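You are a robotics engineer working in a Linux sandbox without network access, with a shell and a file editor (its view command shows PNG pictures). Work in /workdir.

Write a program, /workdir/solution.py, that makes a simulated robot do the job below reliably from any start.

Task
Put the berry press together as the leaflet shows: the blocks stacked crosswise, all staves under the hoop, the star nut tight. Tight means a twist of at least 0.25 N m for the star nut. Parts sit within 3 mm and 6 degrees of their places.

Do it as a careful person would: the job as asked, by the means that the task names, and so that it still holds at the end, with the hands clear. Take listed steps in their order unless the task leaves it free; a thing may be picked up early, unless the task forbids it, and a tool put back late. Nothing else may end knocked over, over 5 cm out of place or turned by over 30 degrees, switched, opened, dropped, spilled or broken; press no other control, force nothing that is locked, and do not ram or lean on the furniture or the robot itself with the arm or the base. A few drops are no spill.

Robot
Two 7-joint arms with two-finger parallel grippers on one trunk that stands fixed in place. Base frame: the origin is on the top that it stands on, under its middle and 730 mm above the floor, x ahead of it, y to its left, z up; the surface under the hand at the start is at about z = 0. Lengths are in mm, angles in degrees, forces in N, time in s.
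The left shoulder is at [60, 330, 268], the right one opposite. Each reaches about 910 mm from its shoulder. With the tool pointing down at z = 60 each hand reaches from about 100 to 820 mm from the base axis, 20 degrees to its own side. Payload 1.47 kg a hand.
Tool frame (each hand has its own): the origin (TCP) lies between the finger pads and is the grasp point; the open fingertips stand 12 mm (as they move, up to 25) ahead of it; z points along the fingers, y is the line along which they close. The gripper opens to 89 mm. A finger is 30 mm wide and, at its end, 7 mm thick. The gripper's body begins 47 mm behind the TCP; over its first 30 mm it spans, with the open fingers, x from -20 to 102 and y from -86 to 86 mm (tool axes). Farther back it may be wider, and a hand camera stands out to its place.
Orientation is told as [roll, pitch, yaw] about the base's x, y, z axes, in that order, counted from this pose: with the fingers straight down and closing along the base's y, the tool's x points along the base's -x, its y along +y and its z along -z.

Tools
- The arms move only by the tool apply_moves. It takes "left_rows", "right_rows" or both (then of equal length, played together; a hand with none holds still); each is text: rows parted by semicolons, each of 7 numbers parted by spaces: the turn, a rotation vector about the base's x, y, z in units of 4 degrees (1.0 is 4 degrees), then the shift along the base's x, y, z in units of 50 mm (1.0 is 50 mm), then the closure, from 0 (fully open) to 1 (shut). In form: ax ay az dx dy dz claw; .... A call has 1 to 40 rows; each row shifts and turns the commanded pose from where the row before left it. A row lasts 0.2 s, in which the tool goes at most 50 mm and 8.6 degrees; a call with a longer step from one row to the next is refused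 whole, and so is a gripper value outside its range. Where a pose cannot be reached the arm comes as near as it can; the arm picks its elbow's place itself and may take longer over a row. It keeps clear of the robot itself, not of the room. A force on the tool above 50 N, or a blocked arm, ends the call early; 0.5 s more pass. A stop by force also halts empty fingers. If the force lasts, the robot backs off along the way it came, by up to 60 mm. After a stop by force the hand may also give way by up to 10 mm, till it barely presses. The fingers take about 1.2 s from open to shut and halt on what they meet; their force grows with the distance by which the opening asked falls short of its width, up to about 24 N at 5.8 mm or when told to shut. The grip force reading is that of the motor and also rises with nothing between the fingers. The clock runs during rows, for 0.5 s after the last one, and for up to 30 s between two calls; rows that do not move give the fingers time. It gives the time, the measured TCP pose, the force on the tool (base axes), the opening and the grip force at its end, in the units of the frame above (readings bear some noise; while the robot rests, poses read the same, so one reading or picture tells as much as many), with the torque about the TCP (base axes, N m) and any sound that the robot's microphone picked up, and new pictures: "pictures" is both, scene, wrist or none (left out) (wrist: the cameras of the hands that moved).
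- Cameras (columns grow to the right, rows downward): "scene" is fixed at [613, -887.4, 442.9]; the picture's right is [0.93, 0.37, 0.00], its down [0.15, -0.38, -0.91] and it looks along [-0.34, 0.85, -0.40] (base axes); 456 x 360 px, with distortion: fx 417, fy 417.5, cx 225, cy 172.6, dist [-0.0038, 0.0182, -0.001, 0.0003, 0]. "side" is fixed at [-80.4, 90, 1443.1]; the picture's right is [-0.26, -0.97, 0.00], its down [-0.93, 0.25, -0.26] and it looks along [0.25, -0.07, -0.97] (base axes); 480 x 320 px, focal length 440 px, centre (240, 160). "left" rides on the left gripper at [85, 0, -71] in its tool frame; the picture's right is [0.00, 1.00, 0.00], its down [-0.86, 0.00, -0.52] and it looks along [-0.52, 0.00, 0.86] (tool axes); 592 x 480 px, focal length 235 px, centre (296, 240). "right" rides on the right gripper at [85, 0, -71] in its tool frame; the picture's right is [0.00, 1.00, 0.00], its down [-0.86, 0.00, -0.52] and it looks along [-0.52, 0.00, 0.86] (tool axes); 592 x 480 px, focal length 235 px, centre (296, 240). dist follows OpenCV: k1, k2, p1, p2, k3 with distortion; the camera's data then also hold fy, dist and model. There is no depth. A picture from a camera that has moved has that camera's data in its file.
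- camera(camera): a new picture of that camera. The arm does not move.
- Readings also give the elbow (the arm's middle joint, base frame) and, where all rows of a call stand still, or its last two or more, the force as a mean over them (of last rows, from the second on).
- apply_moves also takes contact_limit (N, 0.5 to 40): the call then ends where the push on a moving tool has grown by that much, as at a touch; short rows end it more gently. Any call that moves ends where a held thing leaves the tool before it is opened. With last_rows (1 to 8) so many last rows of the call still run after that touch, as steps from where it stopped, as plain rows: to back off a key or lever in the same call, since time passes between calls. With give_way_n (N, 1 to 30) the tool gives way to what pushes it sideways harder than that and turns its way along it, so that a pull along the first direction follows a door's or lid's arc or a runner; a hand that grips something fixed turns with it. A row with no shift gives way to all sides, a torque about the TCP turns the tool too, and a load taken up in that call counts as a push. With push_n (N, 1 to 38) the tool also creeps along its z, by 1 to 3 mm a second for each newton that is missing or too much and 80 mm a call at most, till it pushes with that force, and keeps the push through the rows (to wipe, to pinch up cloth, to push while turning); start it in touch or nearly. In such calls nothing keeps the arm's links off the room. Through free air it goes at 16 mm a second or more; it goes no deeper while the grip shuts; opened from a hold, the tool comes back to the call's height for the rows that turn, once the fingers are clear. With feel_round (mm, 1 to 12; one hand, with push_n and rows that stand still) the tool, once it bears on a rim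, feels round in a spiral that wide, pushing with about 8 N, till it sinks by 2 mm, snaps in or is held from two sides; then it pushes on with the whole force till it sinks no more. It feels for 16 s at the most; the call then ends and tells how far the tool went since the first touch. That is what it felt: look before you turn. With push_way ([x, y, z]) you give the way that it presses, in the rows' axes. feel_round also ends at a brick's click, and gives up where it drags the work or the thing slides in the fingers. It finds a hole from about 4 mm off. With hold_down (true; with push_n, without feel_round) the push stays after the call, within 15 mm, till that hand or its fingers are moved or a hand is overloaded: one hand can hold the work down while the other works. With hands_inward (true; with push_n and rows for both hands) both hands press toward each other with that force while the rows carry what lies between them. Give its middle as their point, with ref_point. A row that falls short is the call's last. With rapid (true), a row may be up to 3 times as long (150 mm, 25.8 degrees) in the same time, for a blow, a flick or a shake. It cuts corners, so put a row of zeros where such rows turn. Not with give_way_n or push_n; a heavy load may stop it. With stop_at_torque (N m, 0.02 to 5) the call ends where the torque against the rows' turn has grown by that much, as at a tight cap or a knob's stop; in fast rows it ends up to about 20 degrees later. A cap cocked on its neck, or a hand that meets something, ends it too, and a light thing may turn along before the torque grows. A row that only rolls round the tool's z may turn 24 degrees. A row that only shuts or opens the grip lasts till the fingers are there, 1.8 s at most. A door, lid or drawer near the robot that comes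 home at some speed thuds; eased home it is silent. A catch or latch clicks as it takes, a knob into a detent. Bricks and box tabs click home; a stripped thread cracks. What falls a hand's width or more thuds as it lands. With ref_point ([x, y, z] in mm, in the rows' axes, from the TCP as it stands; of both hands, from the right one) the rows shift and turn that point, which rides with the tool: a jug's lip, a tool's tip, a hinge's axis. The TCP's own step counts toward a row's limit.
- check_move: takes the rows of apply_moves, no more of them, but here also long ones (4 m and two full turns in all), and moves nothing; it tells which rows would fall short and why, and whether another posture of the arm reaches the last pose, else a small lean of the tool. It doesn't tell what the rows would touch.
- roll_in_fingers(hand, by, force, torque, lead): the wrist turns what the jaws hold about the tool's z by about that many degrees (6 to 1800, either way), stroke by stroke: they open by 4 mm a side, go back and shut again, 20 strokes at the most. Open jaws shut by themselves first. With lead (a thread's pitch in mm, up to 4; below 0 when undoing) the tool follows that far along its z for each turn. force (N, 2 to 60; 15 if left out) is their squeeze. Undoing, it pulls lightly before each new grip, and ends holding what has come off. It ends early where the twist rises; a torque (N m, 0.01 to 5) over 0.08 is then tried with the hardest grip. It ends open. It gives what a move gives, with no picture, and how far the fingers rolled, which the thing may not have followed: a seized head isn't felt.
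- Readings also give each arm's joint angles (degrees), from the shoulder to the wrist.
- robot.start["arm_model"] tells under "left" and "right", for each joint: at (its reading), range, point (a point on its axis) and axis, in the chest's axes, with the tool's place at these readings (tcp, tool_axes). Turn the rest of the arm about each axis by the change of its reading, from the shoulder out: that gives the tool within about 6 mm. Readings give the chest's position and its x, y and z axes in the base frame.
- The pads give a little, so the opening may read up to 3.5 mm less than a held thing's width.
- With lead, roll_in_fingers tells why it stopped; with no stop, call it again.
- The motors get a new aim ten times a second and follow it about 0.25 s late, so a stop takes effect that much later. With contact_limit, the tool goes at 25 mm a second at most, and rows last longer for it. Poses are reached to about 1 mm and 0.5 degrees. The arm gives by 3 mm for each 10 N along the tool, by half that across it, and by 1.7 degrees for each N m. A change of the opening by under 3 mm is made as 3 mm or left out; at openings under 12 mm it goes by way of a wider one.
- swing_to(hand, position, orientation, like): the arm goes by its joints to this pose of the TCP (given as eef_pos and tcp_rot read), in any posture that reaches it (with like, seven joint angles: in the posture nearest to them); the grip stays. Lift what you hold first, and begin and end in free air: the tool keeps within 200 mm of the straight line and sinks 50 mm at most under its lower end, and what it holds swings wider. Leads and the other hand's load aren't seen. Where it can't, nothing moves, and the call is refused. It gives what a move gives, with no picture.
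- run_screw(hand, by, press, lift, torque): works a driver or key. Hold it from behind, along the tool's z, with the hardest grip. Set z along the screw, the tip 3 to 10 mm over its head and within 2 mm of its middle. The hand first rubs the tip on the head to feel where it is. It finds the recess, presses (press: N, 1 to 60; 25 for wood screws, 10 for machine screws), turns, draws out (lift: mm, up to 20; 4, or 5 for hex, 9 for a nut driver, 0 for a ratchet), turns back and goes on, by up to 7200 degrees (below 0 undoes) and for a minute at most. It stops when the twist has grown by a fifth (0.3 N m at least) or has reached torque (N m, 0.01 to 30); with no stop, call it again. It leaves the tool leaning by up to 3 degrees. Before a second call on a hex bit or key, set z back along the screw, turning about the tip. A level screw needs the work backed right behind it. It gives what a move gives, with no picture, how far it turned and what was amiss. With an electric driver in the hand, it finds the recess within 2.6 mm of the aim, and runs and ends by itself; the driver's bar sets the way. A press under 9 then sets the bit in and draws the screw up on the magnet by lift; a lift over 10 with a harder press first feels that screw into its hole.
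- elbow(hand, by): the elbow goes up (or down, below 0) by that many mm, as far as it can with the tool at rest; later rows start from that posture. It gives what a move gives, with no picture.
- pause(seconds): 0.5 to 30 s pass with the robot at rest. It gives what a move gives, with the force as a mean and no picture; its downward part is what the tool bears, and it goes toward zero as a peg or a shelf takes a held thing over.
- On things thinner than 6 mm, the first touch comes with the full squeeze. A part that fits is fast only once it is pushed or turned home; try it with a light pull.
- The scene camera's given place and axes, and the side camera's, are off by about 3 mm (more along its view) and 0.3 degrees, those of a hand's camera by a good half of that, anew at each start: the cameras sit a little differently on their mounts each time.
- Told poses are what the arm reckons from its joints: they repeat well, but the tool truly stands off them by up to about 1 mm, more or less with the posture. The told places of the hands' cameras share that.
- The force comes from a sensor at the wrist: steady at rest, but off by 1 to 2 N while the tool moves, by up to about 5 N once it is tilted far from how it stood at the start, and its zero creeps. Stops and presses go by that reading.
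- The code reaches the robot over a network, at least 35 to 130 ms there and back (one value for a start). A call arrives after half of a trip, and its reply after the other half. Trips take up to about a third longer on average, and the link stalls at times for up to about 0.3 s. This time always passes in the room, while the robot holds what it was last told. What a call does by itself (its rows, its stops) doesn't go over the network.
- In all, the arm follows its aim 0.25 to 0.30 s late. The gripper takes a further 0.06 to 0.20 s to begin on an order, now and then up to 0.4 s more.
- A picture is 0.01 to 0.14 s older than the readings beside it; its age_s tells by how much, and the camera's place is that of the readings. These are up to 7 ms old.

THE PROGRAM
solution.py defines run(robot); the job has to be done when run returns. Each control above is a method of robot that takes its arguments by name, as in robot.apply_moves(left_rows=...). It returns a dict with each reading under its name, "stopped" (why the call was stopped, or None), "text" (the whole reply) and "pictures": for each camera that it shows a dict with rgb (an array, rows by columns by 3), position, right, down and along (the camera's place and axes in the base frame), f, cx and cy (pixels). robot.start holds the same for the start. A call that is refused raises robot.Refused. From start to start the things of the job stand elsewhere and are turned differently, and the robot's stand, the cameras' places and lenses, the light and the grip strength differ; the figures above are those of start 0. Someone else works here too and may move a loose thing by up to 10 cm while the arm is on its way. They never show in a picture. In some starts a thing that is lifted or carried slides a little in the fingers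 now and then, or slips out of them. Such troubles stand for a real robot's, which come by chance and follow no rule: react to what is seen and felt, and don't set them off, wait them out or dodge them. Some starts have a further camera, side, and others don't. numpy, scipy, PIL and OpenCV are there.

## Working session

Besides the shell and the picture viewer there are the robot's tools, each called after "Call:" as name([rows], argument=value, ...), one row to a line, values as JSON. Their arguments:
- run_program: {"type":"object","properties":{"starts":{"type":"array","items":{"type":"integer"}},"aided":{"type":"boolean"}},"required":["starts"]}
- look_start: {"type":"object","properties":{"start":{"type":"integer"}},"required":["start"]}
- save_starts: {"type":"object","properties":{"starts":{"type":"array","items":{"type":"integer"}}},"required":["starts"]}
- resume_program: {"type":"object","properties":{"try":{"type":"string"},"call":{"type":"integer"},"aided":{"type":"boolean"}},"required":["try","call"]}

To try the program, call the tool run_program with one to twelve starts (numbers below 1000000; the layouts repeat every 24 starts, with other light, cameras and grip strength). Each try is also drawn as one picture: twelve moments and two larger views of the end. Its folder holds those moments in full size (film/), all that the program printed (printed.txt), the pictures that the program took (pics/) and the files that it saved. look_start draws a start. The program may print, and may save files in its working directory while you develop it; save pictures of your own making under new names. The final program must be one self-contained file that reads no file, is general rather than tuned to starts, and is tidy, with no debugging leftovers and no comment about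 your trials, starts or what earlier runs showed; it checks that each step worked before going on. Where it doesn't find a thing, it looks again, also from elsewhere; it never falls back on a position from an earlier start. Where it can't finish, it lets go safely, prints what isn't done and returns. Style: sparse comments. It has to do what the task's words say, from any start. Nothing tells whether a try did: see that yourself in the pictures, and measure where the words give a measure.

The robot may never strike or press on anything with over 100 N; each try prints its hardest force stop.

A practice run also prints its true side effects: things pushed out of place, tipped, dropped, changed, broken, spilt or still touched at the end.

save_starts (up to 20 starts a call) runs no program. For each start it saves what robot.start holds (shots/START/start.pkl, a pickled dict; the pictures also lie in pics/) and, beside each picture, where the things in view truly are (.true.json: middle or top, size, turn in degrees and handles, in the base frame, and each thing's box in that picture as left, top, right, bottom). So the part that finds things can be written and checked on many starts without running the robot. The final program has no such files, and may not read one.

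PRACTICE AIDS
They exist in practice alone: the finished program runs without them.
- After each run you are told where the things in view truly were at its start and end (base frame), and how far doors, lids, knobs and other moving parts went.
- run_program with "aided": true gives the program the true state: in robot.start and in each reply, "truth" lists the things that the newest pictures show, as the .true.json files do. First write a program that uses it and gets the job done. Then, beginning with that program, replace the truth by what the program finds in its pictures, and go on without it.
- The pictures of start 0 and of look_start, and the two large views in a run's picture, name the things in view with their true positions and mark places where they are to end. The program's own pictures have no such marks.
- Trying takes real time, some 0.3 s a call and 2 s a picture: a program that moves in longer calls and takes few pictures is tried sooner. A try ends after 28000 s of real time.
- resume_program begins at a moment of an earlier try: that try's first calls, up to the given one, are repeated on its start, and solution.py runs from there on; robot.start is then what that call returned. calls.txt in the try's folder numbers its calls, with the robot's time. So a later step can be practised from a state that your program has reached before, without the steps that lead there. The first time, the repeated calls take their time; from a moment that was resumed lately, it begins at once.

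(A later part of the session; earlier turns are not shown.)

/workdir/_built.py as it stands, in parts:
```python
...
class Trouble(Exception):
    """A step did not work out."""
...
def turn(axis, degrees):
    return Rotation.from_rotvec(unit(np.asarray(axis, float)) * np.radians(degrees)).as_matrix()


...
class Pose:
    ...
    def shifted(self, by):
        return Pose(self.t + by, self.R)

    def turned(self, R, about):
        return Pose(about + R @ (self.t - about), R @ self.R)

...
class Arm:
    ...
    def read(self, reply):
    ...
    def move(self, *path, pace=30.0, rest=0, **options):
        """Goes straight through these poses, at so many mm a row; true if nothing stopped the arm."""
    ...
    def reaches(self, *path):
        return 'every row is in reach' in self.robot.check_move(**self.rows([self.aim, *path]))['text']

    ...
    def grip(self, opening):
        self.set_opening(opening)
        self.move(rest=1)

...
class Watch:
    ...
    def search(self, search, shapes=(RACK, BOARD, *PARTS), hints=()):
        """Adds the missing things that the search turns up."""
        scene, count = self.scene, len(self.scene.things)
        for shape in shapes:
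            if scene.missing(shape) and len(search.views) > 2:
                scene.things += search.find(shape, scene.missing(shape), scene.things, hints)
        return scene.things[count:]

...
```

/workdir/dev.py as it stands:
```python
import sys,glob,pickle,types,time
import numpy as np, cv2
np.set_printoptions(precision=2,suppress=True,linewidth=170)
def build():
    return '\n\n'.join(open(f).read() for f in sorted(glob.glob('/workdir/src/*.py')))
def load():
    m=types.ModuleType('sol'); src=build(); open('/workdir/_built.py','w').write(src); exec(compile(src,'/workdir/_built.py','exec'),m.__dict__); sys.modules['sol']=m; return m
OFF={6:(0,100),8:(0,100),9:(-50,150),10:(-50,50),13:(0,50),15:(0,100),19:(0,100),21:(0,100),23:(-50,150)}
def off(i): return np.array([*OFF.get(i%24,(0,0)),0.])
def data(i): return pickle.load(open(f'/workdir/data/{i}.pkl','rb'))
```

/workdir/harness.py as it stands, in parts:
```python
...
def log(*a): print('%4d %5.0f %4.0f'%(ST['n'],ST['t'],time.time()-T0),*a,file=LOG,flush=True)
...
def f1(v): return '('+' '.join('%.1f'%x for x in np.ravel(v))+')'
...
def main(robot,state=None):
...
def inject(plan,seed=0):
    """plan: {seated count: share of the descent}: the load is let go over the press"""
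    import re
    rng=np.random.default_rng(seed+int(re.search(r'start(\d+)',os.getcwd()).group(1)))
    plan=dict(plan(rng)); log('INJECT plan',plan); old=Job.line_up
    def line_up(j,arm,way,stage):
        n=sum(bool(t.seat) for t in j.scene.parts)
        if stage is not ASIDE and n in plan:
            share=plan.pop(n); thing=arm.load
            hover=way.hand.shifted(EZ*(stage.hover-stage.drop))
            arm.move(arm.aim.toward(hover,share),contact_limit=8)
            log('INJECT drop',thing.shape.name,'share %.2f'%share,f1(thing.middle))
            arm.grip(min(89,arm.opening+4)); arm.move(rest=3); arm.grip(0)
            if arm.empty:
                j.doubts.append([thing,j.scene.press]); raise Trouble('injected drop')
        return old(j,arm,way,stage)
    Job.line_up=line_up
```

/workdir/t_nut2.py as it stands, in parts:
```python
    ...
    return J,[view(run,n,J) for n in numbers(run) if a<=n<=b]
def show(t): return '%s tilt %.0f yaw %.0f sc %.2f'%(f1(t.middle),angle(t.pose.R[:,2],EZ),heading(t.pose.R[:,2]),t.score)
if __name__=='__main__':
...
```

```bash
cd /workdir && cat src/e_search.py && cat t_survey.py t_cmp.py && sed -n '/def make_nut/,/^$/p' src/c_shapes.py
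```

```text
# ---------------------------------------------------------------- finding things

def edge_lines(views, region, top):
    """Straight edges in space, from pairs of views and borne out by the others."""
    low, high = np.r_[region[0], -6], np.r_[region[1], top]
    eyes = np.array([view.pose.t for view in views])
    lines, owners = [], []
    for a, view in enumerate(views):
        rays = view.segments
        apart = norm(eyes - eyes[a])
        for b in [b for b in np.argsort(apart) if apart[b] > 40][:7]:
            other = views[b].segments
            planes = unit(np.cross(other[:, 0], other[:, 1]))
            depth = (planes @ (eyes[b] - eyes[a])) / (rays @ planes.T + 1e-9)
            height = eyes[a, 2] + depth * rays[:, :, 2:]
            crossing = np.abs(unit(np.cross(rays[:, 0], rays[:, 1])) @ planes.T) < 0.985
            i, j = np.nonzero(((height > low[2]) & (height < top) & (depth > 0)).all(1) & crossing)
            ends = eyes[a] + depth[i, :, j][..., None] * rays[i]
            first, last = unit(other[j, 0]), unit(other[j, 1])
            place = np.einsum('nkj,nj->nk', unit(ends - eyes[b]) - first[:, None], last - first)
            place /= norm(last - first)[:, None] ** 2
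            shared = np.minimum(place.max(1), 1) - np.maximum(place.min(1), 0)
            keep = (shared > 0.6 * np.maximum(np.ptp(place, axis=1), 1)) & ((ends > low) & (ends < high)).all((1, 2))
            keep &= norm(ends[:, 0] - ends[:, 1]) > 35
            lines.append(ends[keep])
            owners.append(a * 10000 + i[keep])
    lines, owners = np.concatenate(lines + [np.empty((0, 2, 3))]), np.concatenate(owners + [[]])
    way = lines[:, 1] - lines[:, 0]
    points = lines[:, :1] + np.linspace(0.08, 0.92, 8)[:, None] * way[:, None]
    total, seen = support(views, points.reshape(-1, 3), np.repeat(unit(way), 8, 0))
    score = total.reshape(-1, 8).sum(1) / (seen.reshape(-1, 8).sum(1) + 8)
    order = np.argsort(-score)
    order = order[np.sort(np.unique(owners[order], return_index=True)[1])]
    kept = np.empty((0, 2, 3))
    for line in lines[order[score[order] > 0.3]]:
        if not (np.minimum(norm(kept - line).max(1), norm(kept - line[::-1]).max(1)) < 5).any():
            kept = np.r_[kept, [line]]
    return kept


def box_seeds(views, shape, lines, ceiling):
    """For each line, the best pose of a box that has it as a long edge."""
    long_axis = int(shape.half.argmax())
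    axes = np.roll(np.eye(3), -long_axis, 1)
    length, wide, thick = shape.half @ axes
    lengths = norm(lines[:, 1] - lines[:, 0])
    t, R, owners = [], [], []
    for k in np.flatnonzero((lengths > 0.9 * length) & (lengths < 2.2 * length)):
        start, end = lines[k]
        d = unit(end - start)
        u = unit(np.cross(d, EZ if abs(d[2]) < 0.9 else EX))
        across = polar(1, np.arange(0, 360, 10)) @ np.array([u, np.cross(d, u), d])
        frames = np.stack([np.tile(d, (36, 1)), across, np.cross(d, across)], 2)
        middles = [(start + end) / 2] if lengths[k] > 2 * length - 8 else [start + d * length, end - d * length]
        for middle, side in itertools.product(middles, (-1, 1)):
            centres = middle + frames @ vec(0, wide, side * thick)
            lowest = centres[:, 2] - np.abs(frames[:, 2]) @ (length, wide, thick)
            rests = (lowest > -6) & (lowest < ceiling)
            t.append(centres[rests])
            R.append(frames[rests] @ axes.T)
            owners.append(np.full(rests.sum(), k))
    if not t:
        return []
    t, R, owners = np.concatenate(t), np.concatenate(R), np.concatenate(owners)
    scores = rough_scores(views, shape, t, R, stride=5)
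    order = np.argsort(-scores)
    order = order[np.sort(np.unique(owners[order], return_index=True)[1])]
    return [Thing(shape, Pose(t[k], R[k]), scores[k]) for k in order]


def board_seeds(views, lines):
    seeds = []
    for start, end in lines:
        uphill = unit(end - start) * np.sign(end[2] - start[2])
        if abs(90 - angle(uphill, EZ) - BOARD_SLOPE) < 6 and norm(end - start) > 60:
            R = turn(EZ, heading(uphill) - 90) @ turn(EX, BOARD_SLOPE)
            foot = start + uphill * (3 - start[2]) / uphill[2]
            seeds += [Pose(foot + R @ (BOARD.half * (side, 1, -1)), R) for side in (-1, 1)]
    scores = rough_scores(views, BOARD, np.array([p.t for p in seeds]), np.array([p.R for p in seeds]))
    return [Thing(BOARD, pose, score) for pose, score in zip(seeds, scores)]


class Planes:
    """Evidence for level edges at given heights, on a grid over a region."""

    CELL, WAYS = 2.5, 8

    def __init__(self, views, region):
        self.views, self.maps = views, {}
        xs, ys = (np.arange(a, b, self.CELL) for a, b in zip(*region))
        self.grid = np.stack(np.broadcast_arrays(xs[:, None], ys, 0.0), -1)

    def at(self, z):
        if z not in self.maps:
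            points = self.grid.reshape(-1, 3) + z * EZ
            ways = polar(1, np.arange(self.WAYS) * 180 / self.WAYS)
            sums = [support(self.views, points, np.tile(way, (len(points), 1))) for way in ways]
            self.maps[z] = np.reshape([total / (seen + 0.7) for total, seen in sums], (-1, *self.grid.shape[:2]))
        return self.maps[z]

    def seeds(self, shape, R, z, yaws, count):
        """The best poses of the shape, turned by R and then by each yaw, with its top outline at z."""
        points, tangents = shape.points @ R.T, shape.tangents @ R.T
        level = np.abs(tangents[:, 2]) < 0.1
        heights, numbers = np.unique(points[level, 2].round() + 1e-3, return_counts=True)
        top = heights[np.argmax(numbers + heights * 0.1)]
        pick = np.flatnonzero(level & (np.abs(points[:, 2] - top) < 3))
        pick = pick[::1 + len(pick) // 60]
        rim = int(norm(points[pick, :2]).max() / self.CELL) + 2
        evidence = np.pad(self.at(z), ((0, 0), (rim, rim), (rim, rim)))
        rows, columns = self.grid.shape[:2]
        best, best_yaw = np.zeros((2, rows, columns), np.float32)
        for yaw in yaws:
            cells = np.rint(points[pick] @ turn(EZ, yaw).T / self.CELL).astype(int) + rim
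            ways = np.rint((heading(tangents[pick].T) + yaw) * self.WAYS / 180).astype(int) % self.WAYS
            score = sum(evidence[k, i:i + rows, j:j + columns] for (i, j, _), k in zip(cells, ways)) / len(pick)
            best_yaw[score > best] = yaw
            best = np.maximum(best, score)
        i, j = np.nonzero((best == cv2.dilate(best, np.ones((7, 7)))) & (best > 0.15))
        peaks = [(i[k], j[k]) for k in np.argsort(-best[i, j])[:count]]
        return [Thing(shape, Pose(self.grid[peak] + (z - top) * EZ, turn(EZ, best_yaw[peak]) @ R), best[peak])
                for peak in peaks]


def usual_rests(shape):
    """Turn, height of the top outline and yaws to try, for the ways in which the shape usually lies."""
    upright, half_turn = np.eye(3), np.arange(0, 180, 7.5)
    return {PRESS: [(upright, 50, np.arange(0, 36, 6))],
            UNDERLAY: [(upright, 8, np.arange(-10, 11))],
            RACK: [(upright, 26, np.arange(0, 180, 3))],
            STRAINER: [(upright, 8, [0])],
            DISC: [(upright, 16, [0]), (upright, 8, [0])],
            HOOP: [(upright, 26, [0]), (upright, 16, [0])],
            NUT: [(upright, 50, np.arange(0, 60, 10))],
            PLATE: [(upright, z, np.arange(0, 360, 7.5)) for z in (16, 26)],
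            BLOCK: [(R, 26, half_turn) for R in (upright, turn(EX, 90))],
            STAVE: [(upright, 104, half_turn), (turn(EX, 90), 16, half_turn)]}[shape]


def odd_rests(shape):
    tilts = {NUT: (0, 75, 90, 180), STRAINER: (0, 15, 155), HOOP: (0, 15, 180), DISC: (0, 20, 90), PLATE: (0, 15)}
    rolls = (0, 30) if shape is NUT else (0,)
    return [turn(EY, tilt) @ turn(EZ, roll) for tilt in tilts.get(shape, ()) for roll in rolls]


def overlap(a, b, depth=4.0):
    """Whether two things would have to pass through each other."""
    if UNDERLAY in (a.shape, b.shape):
        return a.shape is b.shape
    if norm(a.middle - b.middle) > a.shape.radius + b.shape.radius:
        return False
    both_upright = abs(a.pose.R[2, 2] * b.pose.R[2, 2]) > 0.95
    if both_upright and {a.shape, b.shape} in ({RACK, STAVE}, {PRESS, STAVE}, {HOOP, STAVE}):
        return False
    for first, second in ((a, b), (b, a)):
        points = second.pose.local(first.pose(first.shape.core))
        if any((box_distance(points - middle, half) < 3 - depth).any() for middle, half in second.shape.solids):
            return True
    return a.shape is b.shape and norm(a.middle - b.middle) < 9


def alike(a, b):
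    return norm(a.middle - b.middle) < 7 and (np.abs(np.sum(a.pose.R * b.pose.R, 0)) > 0.95).all()


def polish(thing, views, others):
    """Tries the poses next to this one in which a box matches nearly as well."""
    k = int(thing.shape.half.argmax())
    along, wide, thick = np.roll(np.eye(3), -k, 0)
    rolls = [Pose(R=turn(along, by)) for by in (90, 25, -25)]
    shifts = [Pose(by * way) for by in (-5, 5) for way in (along, wide, thick)]
    for change in rolls + shifts:
        rival = Thing(thing.shape, thing.pose @ change)
        fit(rival, views, [o for o in others if o is not thing], spans=(5, 4, 3, 2, 2))
        if rival.score > thing.score + 0.01 and rival.skin[:, 2].min() > -5:
            thing.pose, thing.score = rival.pose, rival.score


class Search:
    """Looks for things in a region that these views show, where they rest about as high as one of the floors."""

    def __init__(self, views, region, floors=(0,), convincing=None):
        self.views, self.region, self.floors, self.convincing = views, region, floors, convincing or {}
        self.planes, self.ceiling = Planes(views, region), max(floors) + 45

    def rests(self, thing):
        return thing.shape is UNDERLAY or -5 < thing.skin[:, 2].min() < self.ceiling

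    def lines(self):
        return edge_lines(self.views, self.region, 290)

    def seeds(self, shape):
        if shape is BOARD:
            return board_seeds(self.views, self.lines)
        seeds = [seed for R, z, yaws in usual_rests(shape) for floor in self.floors
                 for seed in self.planes.seeds(shape, R, z + floor, yaws, 20 * shape.count)]
        if shape in (BLOCK, STAVE):
            low_lines = self.lines[self.lines[:, :, 2].max(1) < self.ceiling + 90]
            seeds += box_seeds(self.views, shape, low_lines, self.ceiling)
        return seeds

    def stray_seeds(self, shape, known, floor):
        """Poses, lying any way round, where edges of all directions gather that no known thing accounts for."""
        grid, width = self.planes.grid, 0.55 * shape.radius / Planes.CELL
        taken = np.concatenate([t.pose(t.shape.points) if t.shape is UNDERLAY else t.skin for t in known])
        vacant = cKDTree(taken[:, :2]).query(grid[..., :2])[0] > (0 if floor else 10)
        busy = np.min([cv2.GaussianBlur(edges * vacant, (0, 0), width) for edges in self.planes.at(floor + 20)], 0)
        i, j = np.nonzero(busy == cv2.dilate(busy, np.ones((17, 17))))
        turns = np.array([turn(EZ, yaw) @ R for R in odd_rests(shape) for yaw in range(0, 360, 15)])
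        centres = -turns @ shape.middle
        centres[:, 2] = floor + 4 - (turns[:, 2] @ shape.skin.T).min(1)
        steps = vec(*itertools.product(range(-16, 17, 4), range(-16, 17, 4), [0]))
        seeds = []
        for k in np.argsort(-busy[i, j])[:15]:
            spot = grid[i[k], j[k]]
            views = sorted((v for v in self.views if v.shows(spot[None])[0]), key=lambda v: norm(v.pose.t - spot))[:4]
            t, R = (spot + steps[:, None] + centres).reshape(-1, 3), np.tile(turns, (len(steps), 1, 1))
            scores = rough_scores(views, shape, t, R, 1 + len(shape.points) // 70)
            seeds += [Thing(shape, Pose(t[n], R[n]), scores[n]) for n in np.argsort(-scores)[:12]]
        return seeds

    def choose(self, seeds, count, known):
        """The best matches, count at the most, that leave room for the known things and each other."""
        tried, found = [], []
        for seed in sorted(seeds, key=lambda thing: -thing.score):
            if len(tried) >= 10 + 12 * count or seed.score < 0.25:
                break
            crowd = [other for other in tried if norm(seed.middle - other.middle) < 20]
            novel = len(crowd) < 4 and not any(alike(seed, other) for other in crowd)
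            if novel and not any(overlap(seed, other, 6) for other in known):
                tried.append(seed)
        for thing in tried:
            fit(thing, self.views, known, LEVEL if thing.shape in (PRESS, UNDERLAY) else ANY)
        tried = [t for t in tried if t.shape is BOARD or (t.pose.t[:2] == np.clip(t.pose.t[:2], *self.region)).all()]
        while len(found) < count:
            tried = [t for t in tried
                     if t.score > 0.2 and self.rests(t) and not any(overlap(t, other) for other in found[-1:] or known)]
            for thing in tried:
                if found and norm(thing.pose.t - found[-1].pose.t) < 150:
                    rate(thing, self.views, known + found)
            best = max(tried, key=lambda thing: thing.score, default=None)
            if best is not None and best.shape in (BLOCK, STAVE):
                polish(best, self.views, known + found)
            if best is None or best.score < self.convincing.get(best.shape, best.shape.convincing):
                break
            found.append(best)
        return found

    def find(self, shape, count, known, hints=()):
        hinted = [Thing(shape, hint.pose, 1.0) for hint in hints if hint.shape is shape]
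        found = self.choose(self.seeds(shape) + hinted, count, known)
        if len(found) < count and odd_rests(shape):
            seeds = [seed for floor in self.floors for seed in self.stray_seeds(shape, known + found, floor)]
            found += self.choose(seeds, count - len(found), known + found)
        return found
from vt import *
import sys
class FakeRobot:
    def __init__(s,i): s.start=pickle.load(open(f'shots/{i%24}/start.pkl','rb'))
def go(i):
    J=Job(FakeRobot(i)); M={a.name:a.mount for a in J.arms}; D=dev.data(i); V=[mkview(p,M) for p in D]; notes=[]
    def tour(poses,arm=None):
        if arm: return [v for v in V if v.tag=='press' and v.mount is arm.mount]
        out=[]
        for p in poses:
            v=min(V,key=lambda v:norm(v.told.t-p(CAMERA)))
            if norm(v.told.t-p(CAMERA))<10: out.append(v)
        if poses and poses[0](CAMERA)[0]>500: notes.append('board before outer: %d'%len(J.scene.all(BOARD)))
        return out
    J.watch.tour=tour; J.watch.find_missing=lambda *a,**k:notes.append('MISSING %s'%[(s.name,J.scene.missing(s)) for s in (RACK,BOARD,*PARTS) if J.scene.missing(s)])
    t0=time.time(); J.watch.survey(); sc=J.scene
    print(i,'%.0fs'%(time.time()-t0),notes,'mat',(sc.mat.pose.t-sc.press.pose.t).round(1),'%.2f'%sc.mat.score,'board',[(b.pose.t.round(),round(b.score,2)) for b in sc.all(BOARD)],'min score %.2f'%min(t.score for t in sc.parts),flush=True)
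    pickle.dump(([(t.shape.name,t.pose.t,t.pose.R,t.score,t.level) for t in sc.things],{h:M[h].error for h in M}),open(f'data/scene{i}.pkl','wb'))
for i in sys.argv[1:]: go(int(i))
from vt import *
for i in range(24):
    A,B=[[Thing(SH[n],Pose(t,R),s) for n,t,R,s,lv in pickle.load(open(f'{d}/scene{i}.pkl','rb'))[0]] for d in ('/tmp/scenes_before','data')]
    out=[]; D=[]
    for a in A[1:]:
        b=min([b for b in B if b.shape is a.shape],key=lambda b:norm(a.middle-b.middle),default=None)
        if b is None: out.append('MISSING '+a.shape.name); continue
        d=misfit(b,a.pose) if a.shape in PARTS else (norm(a.middle-b.middle),0)
        D.append((d[0],b.score-a.score))
        if d[0]>1.2 or d[1]>4: out.append('%s %s d %.1f %.1f sc %.2f>%.2f'%(a.shape.name,a.middle.round(),*d,a.score,b.score))
    print(i,len(A),len(B),np.median(D,0).round(3),out)
def make_nut():
    angles = np.arange(0, 360, 7.5)
    lobes, rim = (polar(radius + 1.88 * np.cos(np.radians(6 * angles)), angles) for radius in (22.9, 23.8))
    nut, barrel = Shape('star nut', 1, colourless, 0.38), circle(13.9, step=4)
    nut.outline(lobes, 46.5).outline(rim, 27.1, up=-EZ).outline(barrel, -1.2, up=-EZ)
    nut.wall(barrel, 0, 20, 4).wall(polar(25.7, np.arange(0, 360, 60)), 28.5, 44.5, 4)
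    nut.pad(lobes, 28, NUT_HEIGHT).pad(circle(13), 0, 28)
    return nut.solid(9, 9, 0, 28).solid(14, 14, 28, 45).solid(20, 6, 29, 45).solid(6, 20, 29, 45)
```

```bash
cd /workdir && cat par.sh; time ./par.sh t_survey.py $(seq 0 23) 2>&1 | sort -n | cut -c1-220; python t_cmp.py | cut -c1-250
```

```text
export OMP_NUM_THREADS=1 OPENBLAS_NUM_THREADS=1
p=$1; shift; a=(); b=(); k=0
for x in "$@"; do if (( k%2 )); then b+=($x); else a+=($x); fi; k=$((k+1)); done
python $p ${a[@]} > v/o1.txt 2>&1 & python $p ${b[@]} > v/o2.txt 2>&1; wait; cat v/o1.txt v/o2.txt
0 37s ['board before outer: 1'] mat [ 5.5  1.  -8. ] 0.73 board [(array([ 672., -105.,  136.]), np.float64(0.75))] min score 0.67
1 37s ['board before outer: 1'] mat [ 5.1 -0.4 -8.1] 0.79 board [(array([ 661., -123.,  136.]), np.float64(0.88))] min score 0.61
2 33s ['board before outer: 1'] mat [ 5.2  0.4 -8.1] 0.67 board [(array([ 674., -123.,  136.]), np.float64(0.79))] min score 0.61
3 40s ['board before outer: 1'] mat [ 5.2  0.1 -8. ] 0.82 board [(array([667., -30., 135.]), np.float64(0.83))] min score 0.69
4 28s ['board before outer: 1'] mat [ 5.1  0.3 -8. ] 0.66 board [(array([640., -38., 136.]), np.float64(0.82))] min score 0.58
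5 31s ['board before outer: 1'] mat [ 5.3  0.4 -8. ] 0.78 board [(array([ 659., -129.,  136.]), np.float64(0.81))] min score 0.62
6 36s ['board before outer: 1'] mat [ 5.3 -0.5 -8. ] 0.69 board [(array([675.,  48., 136.]), np.float64(0.78))] min score 0.60
7 34s ['board before outer: 1'] mat [ 5.1  0.3 -8.1] 0.71 board [(array([ 669., -110.,  136.]), np.float64(0.76))] min score 0.65
8 35s ['board before outer: 1'] mat [ 5.3 -0.  -8. ] 0.74 board [(array([671., -27., 136.]), np.float64(0.88))] min score 0.66
9 34s ['board before outer: 1'] mat [ 5.2 -0.1 -8. ] 0.72 board [(array([590.,  13., 136.]), np.float64(0.77))] min score 0.60
10 35s ['board before outer: 1'] mat [ 5.2 -0.3 -8.1] 0.82 board [(array([626.,  19., 136.]), np.float64(0.81))] min score 0.60
11 36s ['board before outer: 1'] mat [ 5.2  0.2 -8.1] 0.74 board [(array([665., -97., 136.]), np.float64(0.79))] min score 0.62
12 29s ['board before outer: 1'] mat [ 5.2  0.3 -8. ] 0.69 board [(array([671., -74., 135.]), np.float64(0.81))] min score 0.60
13 28s ['board before outer: 1'] mat [ 5.2 -0.4 -8.1] 0.78 board [(array([ 653., -116.,  135.]), np.float64(0.88))] min score 0.65
14 27s ['board before outer: 1'] mat [ 5.   0.  -8.1] 0.71 board [(array([675., -85., 132.]), np.float64(0.63))] min score 0.63
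15 29s ['board before outer: 1'] mat [ 5.2 -0.2 -8.1] 0.74 board [(array([643., -17., 136.]), np.float64(0.75))] min score 0.64
16 31s ['board before outer: 1'] mat [ 5.1  0.1 -8.1] 0.79 board [(array([665., -36., 136.]), np.float64(0.8))] min score 0.67
17 32s ['board before outer: 1'] mat [ 5.4  0.8 -8. ] 0.63 board [(array([664., -11., 135.]), np.float64(0.71))] min score 0.54
18 37s ['board before outer: 1'] mat [ 5.2 -0.6 -8.1] 0.83 board [(array([ 657., -118.,  136.]), np.float64(0.79))] min score 0.68
19 37s ['board before outer: 1'] mat [ 5.1 -0.1 -8.2] 0.73 board [(array([660.,  58., 137.]), np.float64(0.8))] min score 0.55
20 40s ['board before outer: 1'] mat [ 5.5 -0.  -8. ] 0.72 board [(array([654., -47., 136.]), np.float64(0.85))] min score 0.65
21 39s ['board before outer: 1'] mat [ 5.1  0.2 -8. ] 0.72 board [(array([666.,   2., 136.]), np.float64(0.87))] min score 0.63
22 40s ['board before outer: 1'] mat [ 5.4 -0.1 -8. ] 0.80 board [(array([656., -68., 136.]), np.float64(0.76))] min score 0.58
23 40s ['board before outer: 1'] mat [ 5.1 -0.5 -8.1] 0.78 board [(array([616.,  98., 136.]), np.float64(0.83))] min score 0.64
0 26 26 [0.01 0.  ] []
1 26 26 [ 0.01 -0.  ] []
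2 26 26 [ 0.01 -0.  ] []
3 26 26 [ 0.01 -0.  ] ['star nut [ 569. -358.   21.] d 2.2 5.5 sc 0.45>0.70']
4 26 26 [0.01 0.  ] []
5 26 26 [0.01 0.  ] []
6 26 26 [0.03 0.  ] []
7 26 26 [ 0.01 -0.  ] []
8 26 26 [ 0.01 -0.  ] []
9 26 26 [ 0.01 -0.  ] []
10 26 26 [0.01 0.  ] []
11 26 26 [0.01 0.  ] []
12 26 26 [0.01 0.  ] []
13 26 26 [ 0.01 -0.  ] ['star nut [ 297. -193.   31.] d 1.2 0.0 sc 0.48>0.66']
14 26 26 [0.01 0.  ] ['leaflet [675. -84. 132.] d 1.4 0.0 sc 0.60>0.63', 'star nut [ 291. -265.   31.] d 1.3 0.0 sc 0.43>0.68']
15 26 26 [0.01 0.  ] []
16 26 26 [ 0.01 -0.  ] []
17 26 26 [ 0.02 -0.  ] []
18 26 26 [0.01 0.  ] []
19 26 26 [0.01 0.  ] []
20 26 26 [0.01 0.  ] []
21 26 26 [ 0.01 -0.  ] []
22 26 26 [0.01 0.  ] ['star nut [ 268. -226.   31.] d 1.5 0.0 sc 0.41>0.58']
23 26 26 [0.01 0.  ] []
real	6m58.607s
user	13m37.523s
sys	0m0.960s
```

```bash
cd /workdir && cat >> harness.py <<'EOF'
def inject_pick(plan,seed=0):
    """plan: {seated count: tilt}: the load is let go right after it has been lifted"""
    import re
    rng=np.random.default_rng(seed+int(re.search(r'start(\d+)',os.getcwd()).group(1)))
    plan=dict(plan(rng)); log('INJECT pick plan',plan); old=Job.put
    def put(j,arm,way):
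        n=sum(bool(t.seat) for t in j.scene.parts)
        if n in plan and isinstance(way.pose,Goal):
            tilt=plan.pop(n); thing=arm.load
            for sgn in (1,-1):
                p=arm.aim.turned(turn(arm.aim.R[:,1],sgn*tilt),arm.aim.t).shifted(20*EZ)
                if arm.reaches(p): arm.move(p); break
            log('INJECT drop',thing.shape.name,'tilt %.0f'%tilt,f1(thing.middle))
            arm.grip(min(89,arm.opening+10)); arm.move(rest=3); arm.grip(0)
            raise Trouble('injected drop')
        return old(j,arm,way)
    Job.put=put
EOF
cat > solution.py <<'EOF'
exec(open('/workdir/harness.py').read())
ST['limit']=14; ST['back']=4
def plan(r):
    return {19:r.uniform(35,60)} if 78<=int(os.getcwd().split('start')[-1])<=83 else {}
inject_pick(plan)
def run(robot): main(robot)
EOF
```

```text
(no output)
```

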